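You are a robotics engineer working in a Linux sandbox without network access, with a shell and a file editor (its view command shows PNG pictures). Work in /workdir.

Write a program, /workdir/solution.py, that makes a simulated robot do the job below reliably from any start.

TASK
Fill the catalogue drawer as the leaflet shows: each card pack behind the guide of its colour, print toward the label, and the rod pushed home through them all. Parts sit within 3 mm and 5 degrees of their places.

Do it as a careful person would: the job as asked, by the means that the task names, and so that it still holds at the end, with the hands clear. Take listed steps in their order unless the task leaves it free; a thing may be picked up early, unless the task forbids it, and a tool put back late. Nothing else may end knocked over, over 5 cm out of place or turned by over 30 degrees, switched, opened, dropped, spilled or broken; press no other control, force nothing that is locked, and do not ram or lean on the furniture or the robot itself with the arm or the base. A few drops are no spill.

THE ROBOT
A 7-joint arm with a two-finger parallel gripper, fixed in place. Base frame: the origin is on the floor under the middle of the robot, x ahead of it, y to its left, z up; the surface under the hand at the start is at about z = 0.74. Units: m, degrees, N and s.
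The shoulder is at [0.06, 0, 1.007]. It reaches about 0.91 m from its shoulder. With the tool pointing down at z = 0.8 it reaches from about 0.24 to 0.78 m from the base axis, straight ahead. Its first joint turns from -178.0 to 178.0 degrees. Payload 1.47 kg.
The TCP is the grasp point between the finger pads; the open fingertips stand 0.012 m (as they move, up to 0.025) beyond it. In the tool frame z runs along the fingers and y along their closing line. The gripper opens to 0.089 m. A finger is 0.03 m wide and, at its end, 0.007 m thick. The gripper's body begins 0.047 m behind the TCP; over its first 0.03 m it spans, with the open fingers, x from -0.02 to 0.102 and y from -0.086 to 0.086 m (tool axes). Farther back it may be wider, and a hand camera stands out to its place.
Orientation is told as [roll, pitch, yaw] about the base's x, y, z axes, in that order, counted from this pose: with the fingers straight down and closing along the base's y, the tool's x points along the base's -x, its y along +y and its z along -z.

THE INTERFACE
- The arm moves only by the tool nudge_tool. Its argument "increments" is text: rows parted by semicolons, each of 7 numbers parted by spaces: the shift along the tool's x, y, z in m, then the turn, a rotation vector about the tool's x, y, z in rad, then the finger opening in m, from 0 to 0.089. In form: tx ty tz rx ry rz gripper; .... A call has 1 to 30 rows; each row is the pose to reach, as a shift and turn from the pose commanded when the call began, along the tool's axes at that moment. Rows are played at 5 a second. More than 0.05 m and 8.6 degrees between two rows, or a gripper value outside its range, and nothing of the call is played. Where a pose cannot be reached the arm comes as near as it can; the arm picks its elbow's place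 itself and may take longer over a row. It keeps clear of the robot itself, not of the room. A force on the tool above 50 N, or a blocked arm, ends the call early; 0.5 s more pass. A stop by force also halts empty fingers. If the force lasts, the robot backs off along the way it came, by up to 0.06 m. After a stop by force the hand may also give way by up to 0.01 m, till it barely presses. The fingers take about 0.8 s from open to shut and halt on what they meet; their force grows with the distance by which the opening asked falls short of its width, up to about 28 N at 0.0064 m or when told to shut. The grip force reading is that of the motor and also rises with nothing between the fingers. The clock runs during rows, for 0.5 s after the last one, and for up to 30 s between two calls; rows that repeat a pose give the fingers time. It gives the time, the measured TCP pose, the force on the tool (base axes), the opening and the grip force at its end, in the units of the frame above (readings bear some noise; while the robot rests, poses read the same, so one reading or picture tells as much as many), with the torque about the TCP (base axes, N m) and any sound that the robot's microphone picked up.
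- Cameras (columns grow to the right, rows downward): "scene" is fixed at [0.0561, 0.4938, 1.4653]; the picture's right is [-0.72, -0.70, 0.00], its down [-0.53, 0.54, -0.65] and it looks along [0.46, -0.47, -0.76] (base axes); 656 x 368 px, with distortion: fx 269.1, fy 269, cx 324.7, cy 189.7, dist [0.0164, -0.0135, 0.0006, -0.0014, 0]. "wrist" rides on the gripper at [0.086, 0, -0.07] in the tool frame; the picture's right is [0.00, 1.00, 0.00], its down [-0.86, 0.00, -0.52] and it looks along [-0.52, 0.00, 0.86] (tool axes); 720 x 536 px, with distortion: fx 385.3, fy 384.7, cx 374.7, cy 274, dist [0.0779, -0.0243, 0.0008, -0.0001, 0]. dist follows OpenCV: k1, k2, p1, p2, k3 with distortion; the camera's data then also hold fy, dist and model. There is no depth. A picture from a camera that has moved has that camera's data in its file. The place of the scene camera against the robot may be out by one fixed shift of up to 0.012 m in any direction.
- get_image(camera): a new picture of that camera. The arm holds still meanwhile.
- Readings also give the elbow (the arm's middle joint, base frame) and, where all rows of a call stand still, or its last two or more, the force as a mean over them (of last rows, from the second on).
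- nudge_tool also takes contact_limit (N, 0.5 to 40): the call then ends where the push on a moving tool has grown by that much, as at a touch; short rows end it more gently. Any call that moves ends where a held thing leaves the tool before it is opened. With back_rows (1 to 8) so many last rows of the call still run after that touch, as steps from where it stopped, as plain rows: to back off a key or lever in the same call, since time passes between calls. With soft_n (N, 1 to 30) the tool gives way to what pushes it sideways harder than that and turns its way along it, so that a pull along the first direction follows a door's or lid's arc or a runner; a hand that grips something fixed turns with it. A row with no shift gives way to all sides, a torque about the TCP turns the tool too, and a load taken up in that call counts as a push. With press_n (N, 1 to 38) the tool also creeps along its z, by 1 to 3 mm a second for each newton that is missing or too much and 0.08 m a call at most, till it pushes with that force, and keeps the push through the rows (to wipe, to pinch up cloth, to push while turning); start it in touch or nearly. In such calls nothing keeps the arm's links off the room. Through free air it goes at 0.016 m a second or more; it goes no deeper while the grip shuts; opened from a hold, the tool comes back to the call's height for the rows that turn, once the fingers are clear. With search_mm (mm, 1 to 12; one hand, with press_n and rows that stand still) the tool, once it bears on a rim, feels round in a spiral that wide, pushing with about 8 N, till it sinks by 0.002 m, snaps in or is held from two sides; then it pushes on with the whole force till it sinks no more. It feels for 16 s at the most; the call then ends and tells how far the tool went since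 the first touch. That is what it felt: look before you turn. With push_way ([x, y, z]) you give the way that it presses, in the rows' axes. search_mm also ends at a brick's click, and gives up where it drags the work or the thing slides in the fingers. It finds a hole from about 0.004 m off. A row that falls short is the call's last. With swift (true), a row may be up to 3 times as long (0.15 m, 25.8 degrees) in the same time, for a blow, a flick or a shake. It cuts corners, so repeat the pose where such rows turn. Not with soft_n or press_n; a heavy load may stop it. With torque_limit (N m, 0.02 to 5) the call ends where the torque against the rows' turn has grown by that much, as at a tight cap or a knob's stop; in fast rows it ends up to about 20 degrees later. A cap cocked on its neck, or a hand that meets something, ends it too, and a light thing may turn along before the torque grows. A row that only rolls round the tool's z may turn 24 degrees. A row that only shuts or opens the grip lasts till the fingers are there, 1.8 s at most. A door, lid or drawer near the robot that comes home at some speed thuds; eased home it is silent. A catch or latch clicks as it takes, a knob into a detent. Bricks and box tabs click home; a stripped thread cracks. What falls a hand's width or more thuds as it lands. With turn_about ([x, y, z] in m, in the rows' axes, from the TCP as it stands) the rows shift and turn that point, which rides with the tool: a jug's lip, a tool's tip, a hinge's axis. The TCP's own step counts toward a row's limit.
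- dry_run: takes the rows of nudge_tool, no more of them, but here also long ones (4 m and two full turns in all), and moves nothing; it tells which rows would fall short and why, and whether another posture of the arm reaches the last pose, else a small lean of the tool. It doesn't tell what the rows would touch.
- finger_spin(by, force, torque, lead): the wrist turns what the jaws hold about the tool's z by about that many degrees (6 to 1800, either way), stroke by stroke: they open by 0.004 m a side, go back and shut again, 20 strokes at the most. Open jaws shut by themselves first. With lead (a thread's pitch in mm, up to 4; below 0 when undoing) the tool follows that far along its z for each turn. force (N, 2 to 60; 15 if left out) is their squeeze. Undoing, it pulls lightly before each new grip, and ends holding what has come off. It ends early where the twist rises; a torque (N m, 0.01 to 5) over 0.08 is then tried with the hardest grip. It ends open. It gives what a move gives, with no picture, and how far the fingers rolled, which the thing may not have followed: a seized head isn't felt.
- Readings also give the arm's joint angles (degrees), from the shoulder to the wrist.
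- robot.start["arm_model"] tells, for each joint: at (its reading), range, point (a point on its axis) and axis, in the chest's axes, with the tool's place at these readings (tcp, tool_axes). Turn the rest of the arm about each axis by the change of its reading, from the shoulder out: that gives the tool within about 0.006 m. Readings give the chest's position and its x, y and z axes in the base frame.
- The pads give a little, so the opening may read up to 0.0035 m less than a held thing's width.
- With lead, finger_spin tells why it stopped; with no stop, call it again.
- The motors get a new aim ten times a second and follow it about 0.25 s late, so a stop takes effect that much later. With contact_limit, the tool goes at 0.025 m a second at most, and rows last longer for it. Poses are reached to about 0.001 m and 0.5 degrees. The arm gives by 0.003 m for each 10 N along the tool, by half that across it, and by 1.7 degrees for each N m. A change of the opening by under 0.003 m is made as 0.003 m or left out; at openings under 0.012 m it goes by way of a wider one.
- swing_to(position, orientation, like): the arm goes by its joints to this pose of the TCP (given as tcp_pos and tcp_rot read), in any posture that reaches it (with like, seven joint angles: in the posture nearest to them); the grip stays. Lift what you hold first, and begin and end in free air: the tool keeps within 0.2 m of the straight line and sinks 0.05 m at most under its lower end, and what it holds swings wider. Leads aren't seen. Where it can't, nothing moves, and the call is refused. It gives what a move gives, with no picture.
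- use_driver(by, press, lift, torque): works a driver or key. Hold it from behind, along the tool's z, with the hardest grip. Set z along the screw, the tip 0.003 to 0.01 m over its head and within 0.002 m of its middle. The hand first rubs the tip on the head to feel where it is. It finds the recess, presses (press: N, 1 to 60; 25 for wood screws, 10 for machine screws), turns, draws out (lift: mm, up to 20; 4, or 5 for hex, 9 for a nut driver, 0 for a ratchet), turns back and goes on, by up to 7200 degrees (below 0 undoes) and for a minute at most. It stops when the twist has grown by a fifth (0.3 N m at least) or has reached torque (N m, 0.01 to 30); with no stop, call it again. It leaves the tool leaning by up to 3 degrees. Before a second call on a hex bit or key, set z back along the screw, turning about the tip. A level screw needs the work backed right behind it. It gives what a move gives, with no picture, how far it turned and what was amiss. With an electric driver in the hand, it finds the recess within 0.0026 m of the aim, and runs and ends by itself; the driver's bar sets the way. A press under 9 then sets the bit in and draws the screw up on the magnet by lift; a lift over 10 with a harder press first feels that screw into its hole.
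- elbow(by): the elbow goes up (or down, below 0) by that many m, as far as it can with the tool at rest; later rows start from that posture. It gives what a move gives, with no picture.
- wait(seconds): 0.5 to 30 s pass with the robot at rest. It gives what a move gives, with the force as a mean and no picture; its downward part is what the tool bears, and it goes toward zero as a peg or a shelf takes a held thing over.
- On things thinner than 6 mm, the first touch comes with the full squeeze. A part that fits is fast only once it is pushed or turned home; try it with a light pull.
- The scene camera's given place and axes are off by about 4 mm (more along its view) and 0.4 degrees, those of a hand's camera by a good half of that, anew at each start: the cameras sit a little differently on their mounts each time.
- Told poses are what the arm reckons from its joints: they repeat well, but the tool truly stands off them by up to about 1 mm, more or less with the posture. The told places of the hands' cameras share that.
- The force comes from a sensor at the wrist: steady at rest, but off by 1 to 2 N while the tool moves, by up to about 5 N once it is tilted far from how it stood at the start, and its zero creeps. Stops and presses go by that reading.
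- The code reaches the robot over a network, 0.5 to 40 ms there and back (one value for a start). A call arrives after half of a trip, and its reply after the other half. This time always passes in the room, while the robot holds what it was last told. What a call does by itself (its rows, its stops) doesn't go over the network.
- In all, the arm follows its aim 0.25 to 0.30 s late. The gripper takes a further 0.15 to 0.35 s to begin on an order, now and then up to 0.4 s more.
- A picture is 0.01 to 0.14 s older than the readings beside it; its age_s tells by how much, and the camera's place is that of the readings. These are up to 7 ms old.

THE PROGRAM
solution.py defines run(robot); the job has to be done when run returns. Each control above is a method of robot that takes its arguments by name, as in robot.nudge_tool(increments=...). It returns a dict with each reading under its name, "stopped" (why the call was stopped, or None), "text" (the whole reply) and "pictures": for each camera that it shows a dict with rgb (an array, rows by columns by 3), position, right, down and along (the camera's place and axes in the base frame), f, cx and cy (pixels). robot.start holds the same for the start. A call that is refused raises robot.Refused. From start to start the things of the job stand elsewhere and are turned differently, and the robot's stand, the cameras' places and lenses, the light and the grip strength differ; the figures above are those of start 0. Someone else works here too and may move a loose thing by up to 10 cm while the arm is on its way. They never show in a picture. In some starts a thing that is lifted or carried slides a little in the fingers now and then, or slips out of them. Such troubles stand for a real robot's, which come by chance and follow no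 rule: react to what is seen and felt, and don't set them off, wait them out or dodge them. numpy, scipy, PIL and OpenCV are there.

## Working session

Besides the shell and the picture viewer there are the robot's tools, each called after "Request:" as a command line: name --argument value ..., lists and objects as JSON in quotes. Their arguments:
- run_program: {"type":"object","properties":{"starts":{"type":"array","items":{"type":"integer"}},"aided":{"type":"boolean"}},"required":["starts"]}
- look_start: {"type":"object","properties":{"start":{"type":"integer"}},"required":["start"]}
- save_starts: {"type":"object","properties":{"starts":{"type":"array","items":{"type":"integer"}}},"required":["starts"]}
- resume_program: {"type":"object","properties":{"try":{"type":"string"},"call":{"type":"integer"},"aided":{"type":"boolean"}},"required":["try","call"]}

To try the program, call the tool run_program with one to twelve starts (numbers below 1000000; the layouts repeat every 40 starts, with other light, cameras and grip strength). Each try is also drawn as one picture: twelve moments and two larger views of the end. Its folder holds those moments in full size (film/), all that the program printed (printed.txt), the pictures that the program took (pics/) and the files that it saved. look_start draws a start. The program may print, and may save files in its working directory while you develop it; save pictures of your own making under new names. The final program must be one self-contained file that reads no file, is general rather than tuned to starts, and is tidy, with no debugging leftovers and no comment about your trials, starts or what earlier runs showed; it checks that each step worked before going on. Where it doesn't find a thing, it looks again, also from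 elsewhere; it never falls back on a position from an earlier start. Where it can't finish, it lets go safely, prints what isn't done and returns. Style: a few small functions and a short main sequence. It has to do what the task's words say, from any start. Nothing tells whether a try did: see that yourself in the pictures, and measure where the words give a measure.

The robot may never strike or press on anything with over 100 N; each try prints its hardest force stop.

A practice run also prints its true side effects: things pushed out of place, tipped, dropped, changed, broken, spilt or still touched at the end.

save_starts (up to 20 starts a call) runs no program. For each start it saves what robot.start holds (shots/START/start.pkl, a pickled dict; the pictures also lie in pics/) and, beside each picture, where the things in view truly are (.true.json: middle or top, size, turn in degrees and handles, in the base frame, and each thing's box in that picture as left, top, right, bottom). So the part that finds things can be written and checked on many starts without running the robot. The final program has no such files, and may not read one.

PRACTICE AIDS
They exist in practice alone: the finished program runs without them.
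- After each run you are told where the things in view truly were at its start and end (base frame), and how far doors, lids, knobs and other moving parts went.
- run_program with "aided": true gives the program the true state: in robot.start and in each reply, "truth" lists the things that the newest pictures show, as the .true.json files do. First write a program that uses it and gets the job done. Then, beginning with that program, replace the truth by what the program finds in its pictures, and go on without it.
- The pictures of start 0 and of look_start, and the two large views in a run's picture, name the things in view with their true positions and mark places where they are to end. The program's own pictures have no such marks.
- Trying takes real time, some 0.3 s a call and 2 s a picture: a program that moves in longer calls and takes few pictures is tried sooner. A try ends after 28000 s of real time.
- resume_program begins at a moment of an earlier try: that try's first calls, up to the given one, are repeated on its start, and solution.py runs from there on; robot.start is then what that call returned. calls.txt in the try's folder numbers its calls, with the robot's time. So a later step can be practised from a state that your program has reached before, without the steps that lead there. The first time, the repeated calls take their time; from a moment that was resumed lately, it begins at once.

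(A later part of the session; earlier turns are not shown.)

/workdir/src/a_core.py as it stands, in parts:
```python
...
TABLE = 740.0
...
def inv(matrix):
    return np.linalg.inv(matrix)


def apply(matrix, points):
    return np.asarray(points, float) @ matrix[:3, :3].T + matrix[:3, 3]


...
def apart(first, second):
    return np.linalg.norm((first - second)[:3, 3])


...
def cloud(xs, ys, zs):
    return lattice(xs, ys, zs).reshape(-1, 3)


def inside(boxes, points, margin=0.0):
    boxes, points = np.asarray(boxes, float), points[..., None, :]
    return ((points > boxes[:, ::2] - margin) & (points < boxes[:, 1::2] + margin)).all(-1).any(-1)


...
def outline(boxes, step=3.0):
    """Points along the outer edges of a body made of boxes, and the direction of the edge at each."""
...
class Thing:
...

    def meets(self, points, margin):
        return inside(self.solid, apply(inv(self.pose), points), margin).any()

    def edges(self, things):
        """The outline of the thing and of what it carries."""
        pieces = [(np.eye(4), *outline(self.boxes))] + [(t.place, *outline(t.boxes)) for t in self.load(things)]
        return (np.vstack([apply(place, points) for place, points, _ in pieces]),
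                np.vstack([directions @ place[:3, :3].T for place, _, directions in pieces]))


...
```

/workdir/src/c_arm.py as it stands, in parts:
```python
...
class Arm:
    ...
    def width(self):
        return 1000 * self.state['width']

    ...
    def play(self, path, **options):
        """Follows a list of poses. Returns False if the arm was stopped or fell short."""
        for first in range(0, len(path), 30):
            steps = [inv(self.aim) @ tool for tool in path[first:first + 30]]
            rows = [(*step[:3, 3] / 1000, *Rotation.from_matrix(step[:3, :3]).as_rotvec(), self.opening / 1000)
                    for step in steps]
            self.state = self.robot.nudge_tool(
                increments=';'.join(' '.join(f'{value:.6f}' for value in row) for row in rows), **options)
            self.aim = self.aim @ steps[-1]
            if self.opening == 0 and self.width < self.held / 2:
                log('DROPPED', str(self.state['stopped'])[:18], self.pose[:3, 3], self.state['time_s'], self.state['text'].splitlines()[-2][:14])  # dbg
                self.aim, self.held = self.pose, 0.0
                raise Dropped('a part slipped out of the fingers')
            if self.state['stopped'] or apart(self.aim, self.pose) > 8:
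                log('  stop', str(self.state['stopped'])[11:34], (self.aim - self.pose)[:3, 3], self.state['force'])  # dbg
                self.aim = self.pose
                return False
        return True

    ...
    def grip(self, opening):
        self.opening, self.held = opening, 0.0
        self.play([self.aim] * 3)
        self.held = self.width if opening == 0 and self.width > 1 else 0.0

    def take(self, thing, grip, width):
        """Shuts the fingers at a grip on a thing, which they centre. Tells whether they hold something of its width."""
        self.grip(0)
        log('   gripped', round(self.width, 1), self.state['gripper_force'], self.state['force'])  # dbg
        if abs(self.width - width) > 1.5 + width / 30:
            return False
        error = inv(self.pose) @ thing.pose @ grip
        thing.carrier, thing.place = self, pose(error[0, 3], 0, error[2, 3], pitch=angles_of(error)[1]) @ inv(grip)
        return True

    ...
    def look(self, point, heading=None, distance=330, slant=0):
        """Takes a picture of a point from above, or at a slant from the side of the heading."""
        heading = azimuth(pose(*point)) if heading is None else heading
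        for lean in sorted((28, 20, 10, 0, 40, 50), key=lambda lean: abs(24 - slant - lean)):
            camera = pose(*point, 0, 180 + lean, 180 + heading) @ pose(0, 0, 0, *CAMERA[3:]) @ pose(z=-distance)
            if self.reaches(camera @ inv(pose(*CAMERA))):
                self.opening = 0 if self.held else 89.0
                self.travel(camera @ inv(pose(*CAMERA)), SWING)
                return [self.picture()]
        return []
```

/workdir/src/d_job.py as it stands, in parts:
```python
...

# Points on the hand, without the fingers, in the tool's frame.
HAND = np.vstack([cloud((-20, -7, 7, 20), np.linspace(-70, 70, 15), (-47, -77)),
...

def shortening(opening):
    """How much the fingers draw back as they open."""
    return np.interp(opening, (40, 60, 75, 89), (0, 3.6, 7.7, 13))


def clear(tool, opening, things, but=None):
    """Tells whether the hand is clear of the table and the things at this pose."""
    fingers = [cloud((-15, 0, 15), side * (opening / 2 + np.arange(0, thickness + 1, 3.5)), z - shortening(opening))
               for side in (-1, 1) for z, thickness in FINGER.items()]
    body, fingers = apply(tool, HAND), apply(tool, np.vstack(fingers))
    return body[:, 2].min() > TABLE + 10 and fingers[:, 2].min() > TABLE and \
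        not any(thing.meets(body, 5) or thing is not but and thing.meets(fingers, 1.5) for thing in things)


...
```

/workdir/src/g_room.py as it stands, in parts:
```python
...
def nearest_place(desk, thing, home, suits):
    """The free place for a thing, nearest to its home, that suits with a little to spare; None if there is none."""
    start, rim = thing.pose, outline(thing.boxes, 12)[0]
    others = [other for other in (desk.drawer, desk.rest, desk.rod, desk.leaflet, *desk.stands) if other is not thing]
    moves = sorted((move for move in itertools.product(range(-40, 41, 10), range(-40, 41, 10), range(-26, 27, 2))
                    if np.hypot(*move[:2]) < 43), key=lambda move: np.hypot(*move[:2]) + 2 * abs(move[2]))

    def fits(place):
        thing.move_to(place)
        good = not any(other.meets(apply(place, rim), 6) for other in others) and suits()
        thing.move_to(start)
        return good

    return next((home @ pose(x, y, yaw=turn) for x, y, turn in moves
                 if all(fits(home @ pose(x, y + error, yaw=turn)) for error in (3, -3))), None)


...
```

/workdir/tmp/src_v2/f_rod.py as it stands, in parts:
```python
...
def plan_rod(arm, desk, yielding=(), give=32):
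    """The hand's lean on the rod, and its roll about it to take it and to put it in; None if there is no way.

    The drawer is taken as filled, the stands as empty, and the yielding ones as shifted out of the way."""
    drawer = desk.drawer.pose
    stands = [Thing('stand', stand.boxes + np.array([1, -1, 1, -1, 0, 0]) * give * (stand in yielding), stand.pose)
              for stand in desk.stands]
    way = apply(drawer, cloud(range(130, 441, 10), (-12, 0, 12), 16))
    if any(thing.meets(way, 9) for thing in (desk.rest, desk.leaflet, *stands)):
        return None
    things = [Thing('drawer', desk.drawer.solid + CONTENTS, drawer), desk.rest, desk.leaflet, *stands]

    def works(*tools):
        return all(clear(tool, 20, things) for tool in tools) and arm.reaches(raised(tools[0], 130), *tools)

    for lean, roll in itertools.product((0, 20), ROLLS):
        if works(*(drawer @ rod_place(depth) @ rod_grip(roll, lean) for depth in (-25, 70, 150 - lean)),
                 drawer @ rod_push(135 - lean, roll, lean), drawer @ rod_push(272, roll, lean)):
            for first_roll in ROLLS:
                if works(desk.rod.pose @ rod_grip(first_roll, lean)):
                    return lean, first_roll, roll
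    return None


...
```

View /workdir/tmp/a.png

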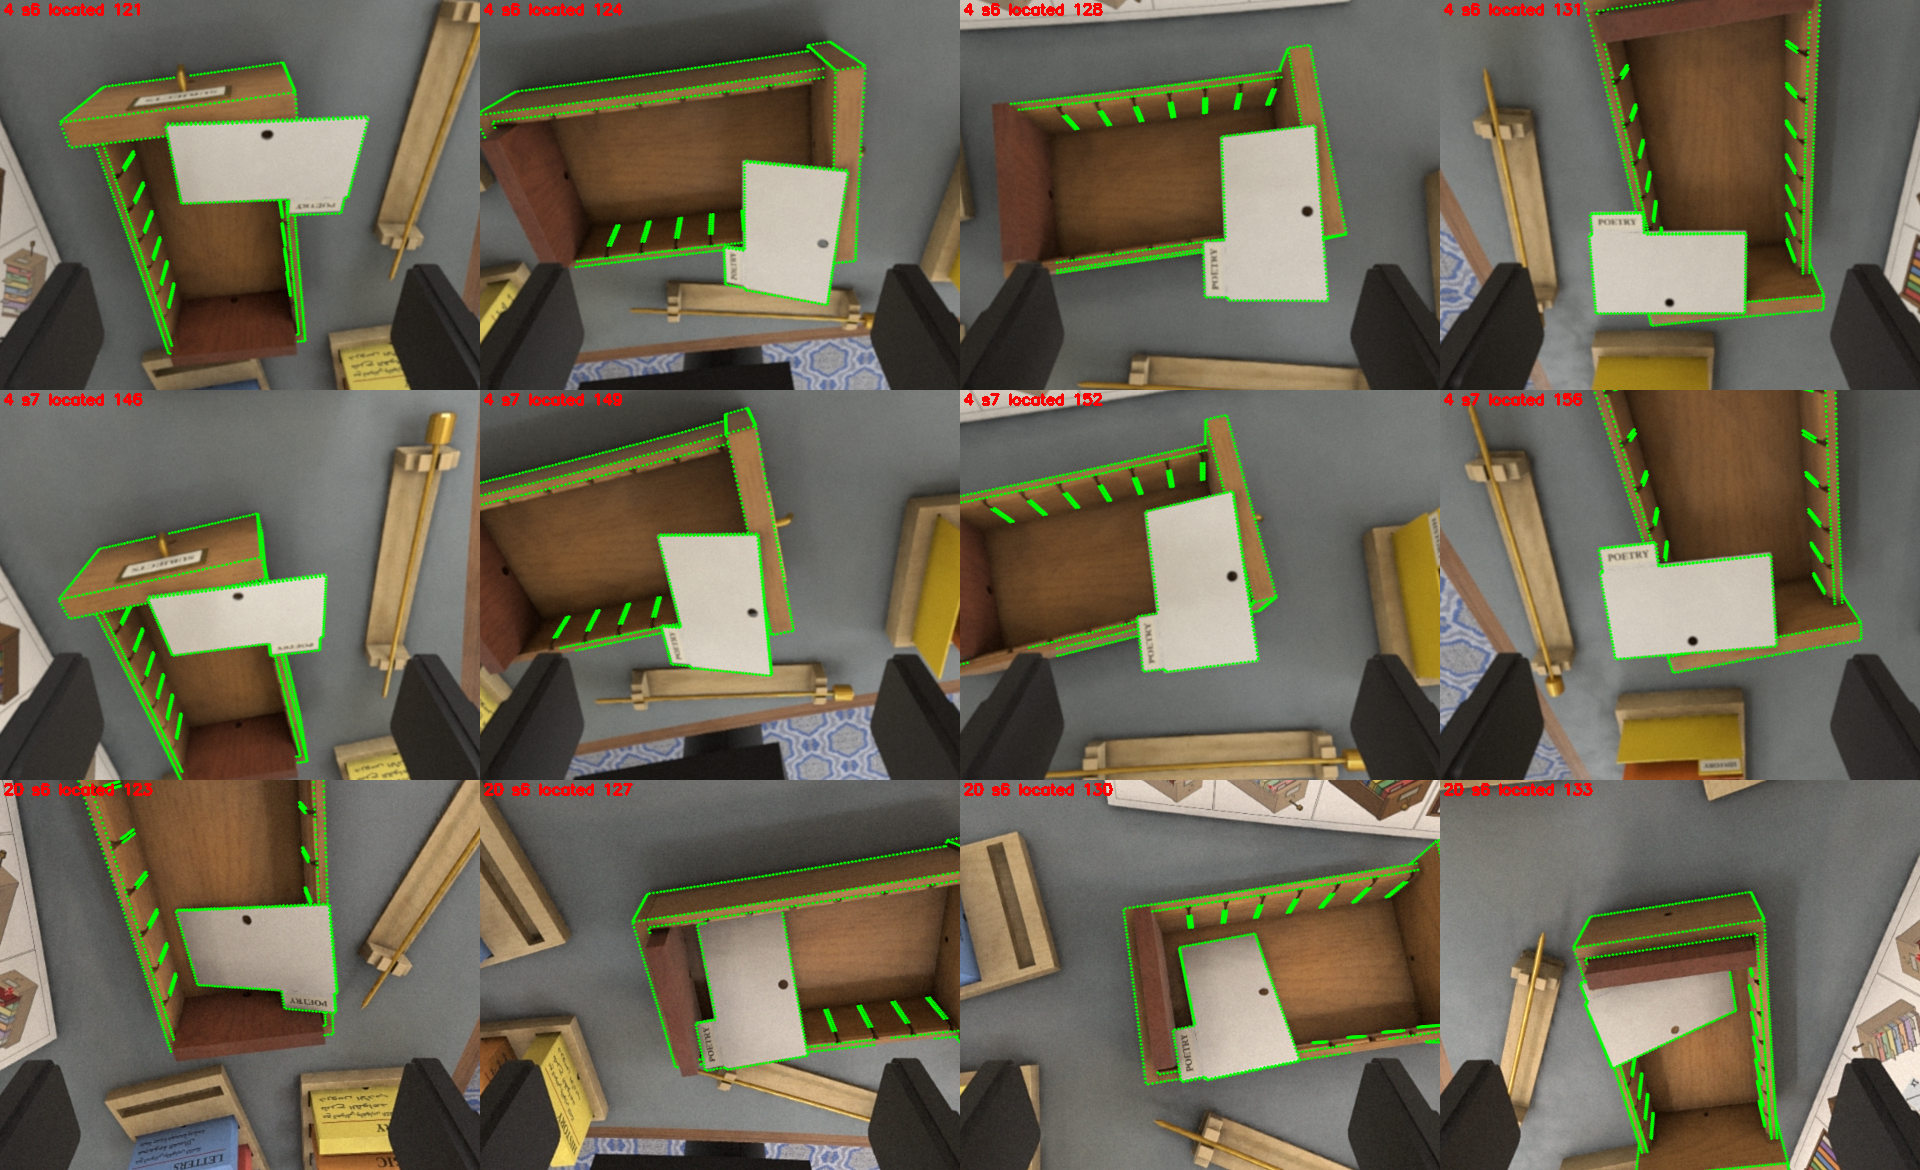

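```bash
cd /workdir/src; python - <<'E'
s=open('a_core.py').read()
a=s.index('    def meets'); b=s.index('    def edges')
s=s[:a]+'''    def meets(self, boxes, frame, margin):
        """Tells whether boxes at a pose come within a margin of the thing: whether no axis parts them."""
        own, other = (np.reshape(body, (-1, 3, 2)) for body in (self.solid, boxes))
        frame = inv(self.pose) @ frame
        sides = frame[:3, :3].T
        axes = np.vstack([np.eye(3), sides, np.cross(np.eye(3)[:, None], sides).reshape(9, 3)]).T
        gaps = np.abs((apply(frame, other.mean(2)) - own.mean(2)[:, None]) @ axes)
        spans = (np.ptp(own, axis=2) @ np.abs(axes))[:, None] + np.ptp(other, axis=2) @ np.abs(sides @ axes)
        return (gaps <= spans / 2 + margin * np.linalg.norm(axes, axis=0) + 1e-6).all(2).any()

'''+s[b:]
s=s.replace('''def inside(boxes, points, margin=0.0):
    boxes, points = np.asarray(boxes, float), points[..., None, :]
    return ((points > boxes[:, ::2] - margin) & (points < boxes[:, 1::2] + margin)).all(-1).any(-1)
''','''def inside(boxes, points):
    boxes, points = np.asarray(boxes, float), points[..., None, :]
    return ((points > boxes[:, ::2]) & (points < boxes[:, 1::2])).all(-1).any(-1)


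def lowest(boxes, frame):
    return frame[2, 3] + (np.reshape(boxes, (-1, 3, 2)) * frame[2, :3, None]).min(2).sum(1).min()
''')
open('a_core.py','w').write(s)
s=open('d_job.py').read()
a=s.index('# Points on the hand'); b=s.index('def shortening')
s=s[:a]+'''# The hand's body in the tool's frame, and the lengths of a finger with its thickness there.
HAND = [(-20, 20, -70, 70, -77, -47), (20, 104, -45, 45, -90, -47), (-48, 48, -48, 48, -200, -100)]
FINGER = {(8, 25): 7, (-22, 8): 14, (-32, -22): 17.5, (-42, -32): 24.5, (-64, -42): 42}


'''+s[b:]
a=s.index('    fingers = [cloud'); b=s.index('# -----')
s=s[:a]+'''    fingers = [(-15, 15, *sorted((side * opening / 2, side * (opening / 2 + thickness))), *length - shortening(opening))
               for side in (-1, 1) for length, thickness in FINGER.items()]
    close = [thing for thing in things if apart(thing.pose, tool) < 450]
    return lowest(HAND, tool) > TABLE + 10 and lowest(fingers, tool) > TABLE and not any(
        thing is not but and thing.meets(fingers, tool, 1.5) or thing.meets(HAND, tool, 5) for thing in close)


'''+s[b:]
open('d_job.py','w').write(s)
s=open('f_rod.py').read()
s=s.replace('''    way = apply(drawer, cloud(range(130, 441, 10), (-12, 0, 12), 16))
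    if any(thing.meets(way, 9) for''','''    if any(thing.meets([(130, 440, -12, 12, 16, 16)], drawer, 9) for''')
open('f_rod.py','w').write(s)
s=open('g_room.py').read()
s=s.replace("    start, rim = thing.pose, outline(thing.boxes, 12)[0]\n","    start = thing.pose\n").replace("other.meets(apply(place, rim), 6)","other.meets(thing.solid, place, 6)")
open('g_room.py','w').write(s)
s=open('c_arm.py').read()
s=s.replace("if self.opening == 0 and self.width < self.held / 2:","if self.held and self.width < (self.held + self.opening) / 2:")
s=s.replace("self.held = self.width if opening == 0 and self.width > 1 else 0.0","self.held = self.width if self.width > opening + 1 else 0.0")
s=s.replace('''        """Shuts the fingers at a grip on a thing, which they centre. Tells whether they hold something of its width."""
        self.grip(0)''','''        """Shuts the fingers at a grip on a thing, lightly if on its edges. Tells whether they hold its width."""
        self.grip(width - 3 if width > 70 else 0)''')
s=s.replace("if abs(self.width - width) > 1.5 + width / 30:","if not self.held or abs(self.width - width) > 1.5 + width / 30:")
s=s.replace("self.opening = 0 if self.held else 89.0","self.opening = 89.0")
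open('c_arm.py','w').write(s)
E
grep -n "\.look(" *.py | cut -c1-120; cd ../tmp; export OMP_NUM_THREADS=1 OPENBLAS_NUM_THREADS=1; (python lay.py $(seq 0 19) > l1.txt &  python lay.py $(seq 20 39) > l2.txt; wait); cat l1.txt l2.txt | cut -c1-170
```

```text
d_job.py:48:            for view in arm.look(apply(pose(yaw=angle), (radius, 0, TABLE)), distance=520)]
d_job.py:54:        return arm.look(apply(thing.pose, (-120, 0, 30)))
d_job.py:58:        views += arm.look(point, azimuth(thing.pose) + side * 65 * (thing.name == 'drawer'), distance=300)
d_job.py:122:        views += arm.look(apply(before, (x, y, 60)), distance=360)
f_rod.py:51:        stands_still(arm, desk, desk.drawer, *arm.look(apply(desk.drawer.pose, (90, 0, 60)), heading, 260, s
f_rod.py:53:        view, = arm.look(apply(rod.pose, (-100, 0, 0)), heading_of(rod.pose @ rod_grip(0, 0)), distance=260)
g_room.py:17:    if not stands_still(arm, desk, thing, *arm.look(apply(thing.pose, (0, 0, 60)))):
h_lost.py:107:                 for view in arm.look(point, azimuth(pose(*point)) + heading, 340, slant)]
h_lost.py:160:    for view in arm.look(apply(desk.drawer.pose, (60, 0, 60))):Traceback (most recent call last):
  File "/workdir/tmp/lay.py", line 35, in <module>
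    arm,desk=mk(s); t=time.time(); out.clear()
             ~~^^^
  File "/workdir/tmp/lay.py", line 24, in mk
    if not any(t.meets(pts,15) for t in [desk.drawer]+desk.stands): break
           ~~~^^^^^^^^^^^^^^^^^^^^^^^^^^^^^^^^^^^^^^^^^^^^^^^^^^^^
  File "/workdir/tmp/lay.py", line 24, in <genexpr>
    if not any(t.meets(pts,15) for t in [desk.drawer]+desk.stands): break
               ~~~~~~~^^^^^^^^
TypeError: Thing.meets() missing 1 required positional argument: 'margin'
Traceback (most recent call last):
  File "/workdir/tmp/lay.py", line 35, in <module>
    arm,desk=mk(s); t=time.time(); out.clear()
             ~~^^^
  File "/workdir/tmp/lay.py", line 24, in mk
    if not any(t.meets(pts,15) for t in [desk.drawer]+desk.stands): break
           ~~~^^^^^^^^^^^^^^^^^^^^^^^^^^^^^^^^^^^^^^^^^^^^^^^^^^^^
  File "/workdir/tmp/lay.py", line 24, in <genexpr>
    if not any(t.meets(pts,15) for t in [desk.drawer]+desk.stands): break
               ~~~~~~~^^^^^^^^
TypeError: Thing.meets() missing 1 required positional argument: 'margin'
```

```bash
cd /workdir && ls && wc -l src/* && cat src/a_core.py
```

```text
pics
runs
shots
solution.py
src
start0
tmp
  299 src/a_core.py
  132 src/b_find.py
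   12 src/build.py
  157 src/c_arm.py
  129 src/d_job.py
  219 src/e_parts.py
  135 src/f_rod.py
   96 src/g_room.py
  199 src/h_lost.py
   17 src/m_main.py
 1395 total
import contextlib
import itertools

import cv2
import numpy as np
from scipy import fft
from scipy.optimize import linear_sum_assignment
from scipy.spatial.transform import Rotation

# Lengths are in mm and angles in degrees. A box is (x0, x1, y0, y1, z0, z1) in its thing's frame.
TABLE = 740.0
SLOTS = -90 + 32 * np.arange(7)
DRAWER = [(-144.5, -134, -73.5, 73.5, 0, 66), (-134, 108, 67.5, 73.5, 0, 66), (-134, 108, -73.5, -67.5, 0, 66),
          (108, 126, -78, 78, 0, 94), (-134, 108, -67.5, 67.5, 0, 14),
          *((x - 1.3, x + 1.3, y - 0.15, y + 0.15, 18, 54) for x in SLOTS for y in (-63.3, 63.3))]
RIBS_AND_PULL = [(-134, 108, 63.5, 67.5, 14, 64), (-134, 108, -67.5, -63.5, 14, 64), (126, 145, -3, 3, 43, 58)]
CONTENTS = [(-134, 108, -67, 67, 14, 108)]
PACK = [(-12, 12, -62.5, 62.5, 0, 75)]
FOLLOWER = [(-7, 7, -62.5, 62.5, 0, 78)]
GUIDE = [(-1, 1, -67, 67, 0, 75)]
PACK_STAND = [(-108, 108, -72, 72, 0, 18)]
GUIDE_STAND = [(-126, 126, -75.5, 75.5, 0, 26)]
ROD = [(-272, 0, -2.4, 2.4, -0.3, 0.3), (0, 20, -9, 9, -0.3, 0.3)]
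REST = [(-228, -9, -20, 20, 0, 6), (-228, -216, -20, 20, 6, 29), (-21, -9, -20, 20, 6, 29)]
LEAFLET = [(-210, 210, 12 * i, 170, 20 * i, 20 * i + 27) for i in range(13)]

# The leaflet's order, from the back of the drawer to its label, with the place of each guide's tab.
TABS = {'white': -42, 'purple': 42, 'orange': 0, 'blue': -42, 'yellow': 42, 'green': 0, 'red': -42}
# The red, green and blue of each part, up to the light's strength and cast.
PACKS = {'white pack': (95, 94, 92), 'purple pack': (80, 71, 85), 'orange pack': (96, 80, 61),
         'blue pack': (72, 79, 89), 'yellow pack': (95, 90, 64), 'green pack': (74, 84, 71),
         'red pack': (91, 65, 60), 'follower': (66, 51, 45)}
GUIDES = {'white guide': (73, 68, 64), 'purple guide': (52, 43, 57), 'orange guide': (75, 55, 35),
          'blue guide': (39, 45, 59), 'yellow guide': (81, 72, 37), 'green guide': (39, 52, 39),
          'red guide': (64, 39, 37)}
LIT_GUIDES = {'white guide': (88, 84, 80), 'purple guide': (60, 47, 68), 'orange guide': (90, 64, 40),
              'blue guide': (42, 55, 78), 'yellow guide': (87, 78, 37), 'green guide': (56, 74, 56),
              'red guide': (82, 47, 44)}
ON_TABLE = (5, 5, 0, 0, 0, 3)
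CARRY, SWING = 185, 245
CAMERA = (86, 0, -70, -31.1, 0, 90)
CELL = 4.0
GRID = np.stack(np.meshgrid(np.arange(-300, 1140, CELL), np.arange(-960, 960, CELL)), -1)


# ---------------------------------------------------------------- geometry

def pose(x=0.0, y=0.0, z=0.0, roll=0.0, pitch=0.0, yaw=0.0):
    matrix = np.eye(4)
    matrix[:3, :3] = Rotation.from_euler('xyz', [roll, pitch, yaw], degrees=True).as_matrix()
    matrix[:3, 3] = x, y, z
    return matrix


ON_FRONT, AGAINST_FRONT = pose(117, 0, 94), pose(88.5, 0, 14, pitch=12)


def inv(matrix):
    return np.linalg.inv(matrix)


def apply(matrix, points):
    return np.asarray(points, float) @ matrix[:3, :3].T + matrix[:3, 3]


def yaw_of(matrix):
    return np.degrees(np.arctan2(matrix[1, 0], matrix[0, 0]))


def wrap(angle):
    return (angle + 180) % 360 - 180


def azimuth(matrix):
    return np.degrees(np.arctan2(matrix[1, 3], matrix[0, 3]))


def angles_of(matrix):
    return Rotation.from_matrix(matrix[:3, :3]).as_euler('xyz', degrees=True)


def apart(first, second):
    return np.linalg.norm((first - second)[:3, 3])


def lattice(xs, ys, zs):
    return np.stack(np.meshgrid(xs, ys, zs, indexing='ij'), -1).astype(float)


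def cloud(xs, ys, zs):
    return lattice(xs, ys, zs).reshape(-1, 3)


def inside(boxes, points):
    boxes, points = np.asarray(boxes, float), points[..., None, :]
    return ((points > boxes[:, ::2]) & (points < boxes[:, 1::2])).all(-1).any(-1)


def lowest(boxes, frame):
    return frame[2, 3] + (np.reshape(boxes, (-1, 3, 2)) * frame[2, :3, None]).min(2).sum(1).min()


def ranges(boxes, eye, rays):
    """After how many of its lengths each ray from the eye enters one of the boxes."""
    boxes, rays = np.asarray(boxes, float), rays[..., None, :] + 1e-9
    low, high = (boxes[:, ::2] + 0.05 - eye) / rays, (boxes[:, 1::2] - 0.05 - eye) / rays
    enter, leave = np.minimum(low, high).max(-1), np.maximum(low, high).min(-1)
    return np.where((enter < leave) & (leave > 0), enter, np.inf).min(-1)


def outline(boxes, step=3.0):
    """Points along the outer edges of a body made of boxes, and the direction of the edge at each."""
    points, directions = [], []
    for box in np.reshape(boxes, (-1, 3, 2)).astype(float):
        for a, b, c in ((0, 1, 2), (1, 2, 0), (2, 0, 1)):
            count = int((box[a, 1] - box[a, 0]) / step)
            edge = np.zeros((2, 2, count, 3))
            edge[..., a] = np.linspace(*box[a], 2 * count + 1)[1::2]
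            edge[..., b], edge[..., c] = box[b][:, None, None], box[c][:, None]
            edge, axes = edge.reshape(-1, 3), np.eye(3)
            filled = sum(inside(boxes, edge + 0.2 * (i * axes[b] + j * axes[c])) for i in (-1, 1) for j in (-1, 1))
            points.append(edge[filled == 1])
            directions.append(np.tile(axes[a], (len(points[-1]), 1)))
    return np.vstack(points), np.vstack(directions)


class Thing:
    """A rigid thing: its boxes, and its pose on the table or on the thing that carries it."""

    def __init__(self, name, boxes, place, carrier=None, faint=()):
        self.name, self.boxes, self.place, self.carrier, self.faint = name, boxes, place, carrier, faint
        self.colour = None

    @property
    def solid(self):
        return [*self.boxes, *self.faint]

    @property
    def pose(self):
        return self.place if self.carrier is None else self.carrier.pose @ self.place

    @property
    def size(self):
        return np.ptp(np.reshape(self.boxes[0], (3, 2)), axis=1)

    def move_to(self, target):
        self.place = target if self.carrier is None else inv(self.carrier.pose) @ target

    def hand_over(self, carrier):
        where, self.carrier = self.pose, carrier
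        self.move_to(where)

    def load(self, things):
        return [thing for thing in things if thing.carrier is self]

    def meets(self, boxes, frame, margin):
        """Tells whether boxes at a pose come within a margin of the thing: whether no axis parts them."""
        own, other = (np.reshape(body, (-1, 3, 2)) for body in (self.solid, boxes))
        frame = inv(self.pose) @ frame
        sides = frame[:3, :3].T
        axes = np.vstack([np.eye(3), sides, np.cross(np.eye(3)[:, None], sides).reshape(9, 3)]).T
        gaps = np.abs((apply(frame, other.mean(2)) - own.mean(2)[:, None]) @ axes)
        spans = (np.ptp(own, axis=2) @ np.abs(axes))[:, None] + np.ptp(other, axis=2) @ np.abs(sides @ axes)
        return (gaps <= spans / 2 + margin * np.linalg.norm(axes, axis=0) + 1e-6).all(2).any()

    def edges(self, things):
        """The outline of the thing and of what it carries."""
        pieces = [(np.eye(4), *outline(self.boxes))] + [(t.place, *outline(t.boxes)) for t in self.load(things)]
        return (np.vstack([apply(place, points) for place, points, _ in pieces]),
                np.vstack([directions @ place[:3, :3].T for place, _, directions in pieces]))


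# ---------------------------------------------------------------- vision

class View:
    """A picture of the wrist camera. The mount is the camera's error on the hand, shared by all views."""

    def __init__(self, picture, mount, opening=89.0):
        self.rgb = cv2.GaussianBlur(np.sqrt(picture['rgb'].astype(np.float32) / 255), (0, 0), 0.8)
        self.told = np.eye(4)
        self.told[:3] = np.column_stack([picture['right'], picture['down'], picture['along'],
                                         1000 * np.array(picture['position'])])
        self.lens, self.mount = picture, mount
        self.free = np.zeros(self.rgb.shape[:2], np.uint8)
        self.free[4:-4, 4:-4] = 1
        for side in (-1, 1):
            inner, outer = side * (opening / 2 - 3), side * (opening / 2 + 14)
            corners = [(x, y, z) for x in (-18, 18) for y, z in
                       ((inner, 28 - 0.0018 * opening ** 2), (outer, 28 - 0.0018 * opening ** 2),
                        (inner, -35), (outer + side * 22, -35))]
            pixels = self.pixels(apply(inv(pose(*CAMERA)), corners))
            cv2.fillConvexPoly(self.free, cv2.convexHull(pixels.astype(np.int32)), 0)

    @property
    def pose(self):
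        return self.told @ pose(*self.mount)

    def pixels(self, local):
        k1, k2, p1, p2, _ = self.lens['dist']
        x, y = (np.clip(local[..., i] / np.maximum(local[..., 2], 1), -1.5, 1.5) for i in (0, 1))
        r = x * x + y * y
        radial = 1 + k1 * r + k2 * r * r
        return np.stack([(x * radial + 2 * p1 * x * y + p2 * (r + 2 * x * x)) * self.lens['f'] + self.lens['cx'],
                         (y * radial + 2 * p2 * x * y + p1 * (r + 2 * y * y)) * self.lens['fy'] + self.lens['cy']], -1)

    def project(self, points):
        return self.pixels(apply(inv(self.pose), points))

    def sample(self, pixels, image=None):
        image = self.rgb if image is None else image
        grid = np.float32(pixels if pixels.ndim == 3 else pixels[None])
        values = cv2.remap(image, grid[..., 0], grid[..., 1], cv2.INTER_LINEAR)
        return values if pixels.ndim == 3 else values[0]

    def sees(self, points, things):
        seen = self.sample(self.project(points), self.free) > 0
        for thing in things:
            back = inv(thing.pose)
            eye = apply(back, self.pose[:3, 3])
            seen[seen] = ranges(thing.solid, eye, apply(back, points[seen]) - eye) > 1
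        return seen


def match_edges(view, points, directions, reach):
    """For points on expected edges: the pixel of the nearby edge in the picture, the normal, and its strength."""
    pixels = view.project(points)
    along = view.project(points + directions) - pixels
    along /= np.linalg.norm(along, axis=1, keepdims=True) + 1e-9
    normal = along[:, ::-1] * [1, -1]
    offsets = np.arange(-reach - 1, reach + 1.1, 0.5)
    line = pixels[:, None] + offsets[:, None] * normal[:, None]
    profile = sum(view.sample(line + shift * along[:, None]) for shift in (-2, -1, 0, 1, 2)) / 5
    slope = np.linalg.norm(profile[:, 2:] - profile[:, :-2], axis=2)
    before, middle, after = slope[:, :-2], slope[:, 1:-1], slope[:, 2:]
    peaks = np.where((middle >= before) & (middle > after), middle, 0)
    best = np.arange(len(points)), np.argmax(np.sqrt(peaks) / (1 + (offsets[2:-2] / reach) ** 2), axis=1)
    between = 0.25 * (before - after)[best] / np.minimum((before - 2 * middle + after)[best], -1e-6)
    found = pixels + (offsets[2:-2][best[1]] + np.clip(between, -0.25, 0.25))[:, None] * normal
    return found, normal, peaks[best]


def fit(thing, views, things, freedom, reaches=(6, 4, 3, 2, 2), calibrate=False):
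    """Moves a thing, with what it carries, until its edges lie on those in the views.

    freedom is how far each of its six coordinates may be off. Returns the share of edges that were found."""
    start, mount = thing.pose, views[0].mount
    points, directions = thing.edges(things)
    spread = np.r_[freedom, np.array([3, 3, 3, 0.3, 0.3, 0.3]) * calibrate]
    free, state, mount_before = np.flatnonzero(spread), np.zeros(12), mount.copy()

    def errors(values):
        frame, camera = start @ pose(*values[:6]), pose(*(mount_before + values[6:]))
        return np.concatenate([((view.pixels(apply(inv(view.told @ camera) @ frame, p)) - found) * normal).sum(1)
                               for view, p, found, normal, _ in matches])

    for reach in reaches:
        matches, lengthwise, frame = [], [], thing.pose
        for view in views:
            seen = view.sees(apply(frame, points), things)
            if seen.any():
                matches.append((view, points[seen], *match_edges(
                    view, apply(frame, points[seen]), directions[seen] @ frame[:3, :3].T, reach)))
                lengthwise.append(np.abs(directions[seen, 0]) > 0.5)
        if sum(len(match[1]) for match in matches) < 20:
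            return 0.0
        strength = np.concatenate([match[4] for match in matches])
        for _ in range(3):
            error = errors(state)
            jacobian = np.column_stack([(errors(state + 0.01 * np.eye(12)[i]) - error) / 0.01 for i in free])
            weight = 0.2 * np.minimum(strength / 0.04, 1) ** 2 / (1 + (error / (0.3 * reach)) ** 2) ** 2
            state[free] -= np.linalg.solve(jacobian.T @ (weight[:, None] * jacobian) + np.diag(spread[free] ** -2.0),
                                           jacobian.T @ (weight * error) + state[free] / spread[free] ** 2)
        thing.move_to(start @ pose(*state[:6]))
        mount[:] = mount_before + state[6:]
    good, lengthwise = (np.abs(errors(state)) < 1.2) & (strength > 0.012), np.concatenate(lengthwise)
    share = min((good[group].sum() + 10 * good.mean()) / (group.sum() + 10) for group in (lengthwise, ~lengthwise))
    return share * min(len(good) / 30, 1)


def best_fit(thing, views, things, freedom=ON_TABLE, shifts=((0,), (0, 5), (0, -5), (5,), (-5,)), **options):
    """The best of several fits, each begun with another shift, as edges that lie close together can be mixed up."""
    mount = views[0].mount
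    start, mount_before, fits = thing.place, mount.copy(), []
    for shift in shifts:
        thing.place, mount[:] = start @ pose(*shift), mount_before
        fits.append((fit(thing, views, things, freedom, **options), thing.place, mount.copy()))
        if fits[-1][0] > 0.85:
            break
    quality, thing.place, mount[:] = max(fits, key=lambda result: result[0] + 0.03 * (result is fits[0]))
    return quality
np.set_printoptions(precision=1, suppress=True, linewidth=200)  # dbg
LOG = []  # dbg
def log(*a): print(*a, file=open('log.txt', 'a' if LOG else 'w')); LOG.append(0)  # dbg
SNAPS = []  # dbg
def snap(tag, arm, desk):  # dbg
    import pickle  # dbg
    SNAPS.append((tag, arm.count, arm.mount.copy(), arm.pose, arm.aim, arm.width, [(t.name, t.boxes, t.pose, 'hand' if t.carrier is arm else t.carrier and desk.things.index(t.carrier), t.faint) for t in desk.things]))  # dbg
    pickle.dump(SNAPS, open('snaps.pkl', 'wb'))  # dbg
    pickle.dump({t.name: t.colour for t in desk.things}, open('colours.pkl', 'wb'))  # dbg
```

```bash
cd /workdir && cat src/c_arm.py src/d_job.py
```

```text
from b_find import *


# ---------------------------------------------------------------- the arm

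class Failed(Exception):
    """A step that didn't work."""


class Dropped(Failed):
    """What the fingers held has left them."""


def fingertips(x, y, z, heading, lean):
    """The tool's pose with the fingertips at a point, the camera toward the heading, and the fingers leaning that way."""
    return pose(x, y, z, 0, 180 + lean, 180 + heading) @ pose(z=-25)


def heading_of(tool):
    """The tool's heading, counted so that the last joint stays within its range."""
    return azimuth(tool) + wrap(np.degrees(np.arctan2(tool[0, 1], -tool[1, 1])) - azimuth(tool))


def between(start, end, step):
    """Poses along the straight way from one pose of the tool to another."""
    first, last = heading_of(start), heading_of(end)
    rest = [Rotation.from_matrix((pose(yaw=-h) @ p)[:3, :3]) for h, p in ((first, start), (last, end))]
    turn, shift = (rest[1] * rest[0].inv()).as_rotvec(), (end - start)[:3, 3]
    count = int(max(np.linalg.norm(shift) / step, (abs(last - first) + np.degrees(np.linalg.norm(turn))) / 8)) + 1
    path = []
    for share in np.arange(1, count + 1) / count:
        path.append(pose(*start[:3, 3] + share * shift, yaw=first + share * (last - first)))
        path[-1][:3, :3] = path[-1][:3, :3] @ (Rotation.from_rotvec(share * turn) * rest[0]).as_matrix()
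    return path


def raised(tool, height):
    """The same pose, lifted until the fingertips are at least that high over the table."""
    return pose(z=max(TABLE + height - apply(tool, (0, 0, 25))[2], 0)) @ tool


def backed(tool, distance):
    """The same pose, drawn back upward in the plane between the fingers."""
    up = (0, 0, 1) - tool[2, 1] * tool[:3, 1]
    return pose(*distance * up / np.linalg.norm(up)) @ tool


class Arm:
    def __init__(self, robot):
        self.robot, self.state, self.mount = robot, robot.start, np.zeros(6)
        self.aim, self.opening, self.held = self.pose, 89.0, 0.0
        self.model = {key: np.array(value, float) for key, value in robot.start['arm_model'].items()}

    @property
    def pose(self):
        return pose(*1000 * np.array(self.state['tcp_pos']), *self.state['tcp_rot']) @ pose(pitch=180)

    @property
    def width(self):
        return 1000 * self.state['width']

    def forward(self, angles):
        """The tool's place and axes at these joint angles, and a point and the axis of each joint."""
        turns = Rotation.from_rotvec(self.model['axis'] * (angles - self.model['at'])[:, None], degrees=True)
        turn, shift, points, axes = np.eye(3), np.array(self.state['chest position']), [], []
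        for joint, point, axis in zip(turns.as_matrix(), self.model['point'], self.model['axis']):
            points.append(turn @ point + shift)
            axes.append(turn @ axis)
            turn, shift = turn @ joint, shift + turn @ (point - joint @ point)
        return turn @ self.model['tcp'] + shift, turn @ self.model['tool_axes'].T, np.array(points), np.array(axes)

    def posture(self, tool):
        """Joint angles for a pose of the tool, with the elbow up and a little reach to spare; None if there are none."""
        goal = apply(pose(yaw=azimuth(tool)), (8, 0, 0)) + tool[:3, 3]
        angles = np.array([azimuth(tool), 10, 0, 110, 0, 70, azimuth(tool) - heading_of(tool)])
        for _ in range(30):
            place, turn, points, axes = self.forward(angles)
            error = np.r_[goal / 1000 - place, 0.3 * Rotation.from_matrix(tool[:3, :3] @ turn.T).as_rotvec()]
            if np.linalg.norm(error) < 0.001:
                return angles
            jacobian = np.vstack([np.cross(axes, place - points).T, 0.3 * axes.T]) * (1, 1, 0, 1, 1, 1, 1)
            change = np.degrees(jacobian.T @ np.linalg.solve(jacobian @ jacobian.T + 1e-4 * np.eye(6), error))
            angles = np.clip(angles + change * min(1, 25 / np.abs(change).max()), *(self.model['range'] + (7, -7)).T)
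        return None

    def reaches(self, *tools):
        return all(self.posture(tool) is not None for tool in tools)

    def play(self, path, **options):
        """Follows a list of poses. Returns False if the arm was stopped or fell short."""
        for first in range(0, len(path), 30):
            steps = [inv(self.aim) @ tool for tool in path[first:first + 30]]
            rows = [(*step[:3, 3] / 1000, *Rotation.from_matrix(step[:3, :3]).as_rotvec(), self.opening / 1000)
                    for step in steps]
            self.state = self.robot.nudge_tool(
                increments=';'.join(' '.join(f'{value:.6f}' for value in row) for row in rows), **options)
            self.aim = self.aim @ steps[-1]
            if self.held and self.width < (self.held + self.opening) / 2:
                log('DROPPED', str(self.state['stopped'])[:18], self.pose[:3, 3], self.state['time_s'], self.state['text'].splitlines()[-2][:14])  # dbg
                self.aim, self.held = self.pose, 0.0
                raise Dropped('a part slipped out of the fingers')
            if self.state['stopped'] or apart(self.aim, self.pose) > 8:
                log('  stop', str(self.state['stopped'])[11:34], (self.aim - self.pose)[:3, 3], self.state['force'])  # dbg
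                self.aim = self.pose
                return False
        return True

    def move(self, *goals, step=40, **options):
        legs = zip((self.aim,) + goals, goals)
        return self.play([tool for start, end in legs for tool in between(start, end, step)], **options)

    def travel(self, goal, height=CARRY):
        """Goes to a pose in free air by way of a safe height, and brings the elbow up again if it has strayed."""
        above = raised(goal, height)
        arrived = self.move(raised(self.aim, height), above)
        like = self.posture(above)
        if like is not None and (not arrived or abs(self.state['joint angles'][2]) > 20):
            log('  swing', arrived, self.state['joint angles'], like)  # dbg
            with contextlib.suppress(self.robot.Refused):
                self.state = self.robot.swing_to(position=(above[:3, 3] / 1000).tolist(), like=like.tolist(),
                                                 orientation=angles_of(above @ pose(pitch=180)).tolist())
                self.aim = above
        if not self.move(goal):
            raise Failed('the arm could not get there')
        drift = (self.pose - self.aim)[:3, 3]
        if np.linalg.norm(drift) > 1.2:
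            self.aim = pose(*0.7 * drift) @ self.aim

    def grip(self, opening):
        self.opening, self.held = opening, 0.0
        self.play([self.aim] * 3)
        self.held = self.width if self.width > opening + 1 else 0.0

    def take(self, thing, grip, width):
        """Shuts the fingers at a grip on a thing, lightly if on its edges. Tells whether they hold its width."""
        self.grip(width - 3 if width > 70 else 0)
        log('   gripped', round(self.width, 1), self.state['gripper_force'], self.state['force'])  # dbg
        if not self.held or abs(self.width - width) > 1.5 + width / 30:
            return False
        error = inv(self.pose) @ thing.pose @ grip
        thing.carrier, thing.place = self, pose(error[0, 3], 0, error[2, 3], pitch=angles_of(error)[1]) @ inv(grip)
        return True

    def picture(self):
        self.count = getattr(self, 'count', 0) + 1  # dbg
        return View(self.robot.get_image(camera='wrist')['pictures']['wrist'], self.mount, self.width)

    def look(self, point, heading=None, distance=330, slant=0):
        """Takes a picture of a point from above, or at a slant from the side of the heading."""
        heading = azimuth(pose(*point)) if heading is None else heading
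        for lean in sorted((28, 20, 10, 0, 40, 50), key=lambda lean: abs(24 - slant - lean)):
            camera = pose(*point, 0, 180 + lean, 180 + heading) @ pose(0, 0, 0, *CAMERA[3:]) @ pose(z=-distance)
            if self.reaches(camera @ inv(pose(*CAMERA))):
                self.opening = 89.0
                self.travel(camera @ inv(pose(*CAMERA)), SWING)
                return [self.picture()]
        return []
from c_arm import *

# The hand's body in the tool's frame, and the lengths of a finger with its thickness there.
HAND = [(-20, 20, -70, 70, -77, -47), (20, 104, -45, 45, -90, -47), (-48, 48, -48, 48, -200, -100)]
FINGER = {(8, 25): 7, (-22, 8): 14, (-32, -22): 17.5, (-42, -32): 24.5, (-64, -42): 42}


def shortening(opening):
    """How much the fingers draw back as they open."""
    return np.interp(opening, (40, 60, 75, 89), (0, 3.6, 7.7, 13))


def clear(tool, opening, things, but=None):
    """Tells whether the hand is clear of the table and the things at this pose."""
    fingers = [(-15, 15, *sorted((side * opening / 2, side * (opening / 2 + thickness))), *length - shortening(opening))
               for side in (-1, 1) for length, thickness in FINGER.items()]
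    close = [thing for thing in things if apart(thing.pose, tool) < 450]
    return lowest(HAND, tool) > TABLE + 10 and lowest(fingers, tool) > TABLE and not any(
        thing is not but and thing.meets(fingers, tool, 1.5) or thing.meets(HAND, tool, 5) for thing in close)


# ---------------------------------------------------------------- finding things

class Desk:
    """What is known about the things on the table."""

    def __init__(self):
        self.drawer = Thing('drawer', DRAWER, pose(), faint=RIBS_AND_PULL)
        self.rest = Thing('rod rest', REST, pose())
        self.rod = Thing('rod', ROD, pose(z=32), self.rest)
        self.leaflet = Thing('leaflet', LEAFLET, pose())
        self.stands, self.things = [], [self.drawer, self.rest, self.rod]
        for name, base, part, count, pitch in [('guide stand', GUIDE_STAND, GUIDE, 7, 36)] + \
                2 * [('pack stand', PACK_STAND, PACK, 4, 56)]:
            stand = Thing(name, base, pose())
            self.stands.append(stand)
            self.things += [stand] + [Thing('part', part, pose(pitch * (slot - (count - 1) / 2), 0, 6), stand)
                                      for slot in range(count)]

    def part(self, name):
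        return next(thing for thing in self.things if thing.name == name)


def sweep(arm, azimuths, radius):
    if azimuth(arm.pose) > np.mean(azimuths):
        azimuths = azimuths[::-1]
    return [view for angle in azimuths
            for view in arm.look(apply(pose(yaw=angle), (radius, 0, TABLE)), distance=520)]


def close_views(arm, thing):
    """Pictures of a thing from both its ends, and for the drawer with the hand turned both ways."""
    if thing.name == 'rod rest':
        return arm.look(apply(thing.pose, (-120, 0, 30)))
    views = []
    for side in (-1, 1):
        point = apply(thing.pose, (side * {'pack stand': 110, 'guide stand': 70}.get(thing.name, 0), 0, 60))
        views += arm.look(point, azimuth(thing.pose) + side * 65 * (thing.name == 'drawer'), distance=300)
    return views


def survey(arm, views):
    """Finds everything in the views and in closer ones. Returns None if something isn't found."""
    desk, free = Desk(), np.ones(GRID.shape[:2], bool)
    for thing in [desk.drawer, *desk.stands, desk.rest]:
        family = [thing] + thing.load(desk.things)
        search(thing, views, family, free & near(desk.drawer.pose, 450) if thing is desk.rest else free)
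        close = close_views(arm, thing)
        views += close
        search(thing, views, family, free & near(thing.pose, 150 if thing is not desk.rest else 300))
        best_fit(thing, views, family, reaches=(8, 6, 4, 3, 2, 2), calibrate=thing is desk.drawer)
        quality = best_fit(thing, close, family) if close else 0
        log(thing.name, round(quality, 2), thing.pose[:2, 3], round(yaw_of(thing.pose), 1), arm.mount)  # dbg
        if quality < 0.4:
            return None
        free &= ~near(thing.pose, 100)
    guide_stand, *pack_stands = desk.stands
    worst = max(name_parts(guide_stand.load(desk.things), views, desk.things, GUIDES),
                name_parts([p for stand in pack_stands for p in stand.load(desk.things)], views, desk.things, PACKS))
    log('colours', worst, [t.name for t in desk.things if t.carrier])  # dbg
    if worst > 0.25:
        return None
    face_guides(guide_stand, views, desk.things)
    for stand in pack_stands:
        face_packs(stand, views, desk.things)
    desk.leaflet.move_to(find_leaflet(views, near(desk.drawer.pose, 380)))
    log('leaflet', desk.leaflet.pose[:2, 3], yaw_of(desk.leaflet.pose))  # dbg
    desk.things.append(desk.leaflet)
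    return desk


def find_everything(arm):
    views = [arm.picture()]
    arm.travel(fingertips(*arm.pose[:2, 3], TABLE + 330, azimuth(arm.pose), 0), height=330)
    arm.robot.elbow(by=0.2)
    for azimuths, radius in (((-50, -25, 0, 25, 50), 600), ((-85, -62, -37, -12, 12, 37, 62, 85), 680),
                             ((-75, -50, -25, 0, 25, 50, 75), 520)):
        views += sweep(arm, azimuths, radius)
        desk = survey(arm, views)
        if desk:
            return desk
        views = []
    raise Failed('the things of the job were not found')


def stands_still(arm, desk, thing, view):
    """Fits a thing on the table to a new picture. If it has been moved, finds it anew and returns False."""
    before = thing.pose
    quality = best_fit(thing, [view], desk.things)
    log('  ', thing.name, round(quality, 2), (inv(before) @ thing.pose)[:2, 3], round(yaw_of(inv(before) @ thing.pose), 1))  # dbg
    if quality > 0.48 and apart(before, thing.pose) < 4:
        return True
    thing.move_to(before)
    find_again(arm, desk, thing)
    return apart(before, thing.pose) < 2 and abs(yaw_of(inv(before) @ thing.pose)) < 1


def find_again(arm, desk, thing):
    """Looks for a thing round the place where it stood, if need be from several sides."""
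    before, views = thing.pose, []
    for x, y in ((0, 0), (-90, -60), (90, -60), (0, 90)):
        views += arm.look(apply(before, (x, y, 60)), distance=360)
        quality = search(thing, views, desk.things, near(before, 150), yaw_of(before) + np.arange(-60, 61, 3)) \
            if views else 0
        log('AGAIN', thing.name, round(quality, 2), (inv(before) @ thing.pose)[:2, 3], round(yaw_of(inv(before) @ thing.pose), 1))  # dbg
        snap('again', arm, desk)  # dbg
        if quality > 0.6 - 0.05 * len(views):
            return
    raise Failed(f'the {thing.name} was not found again')
```

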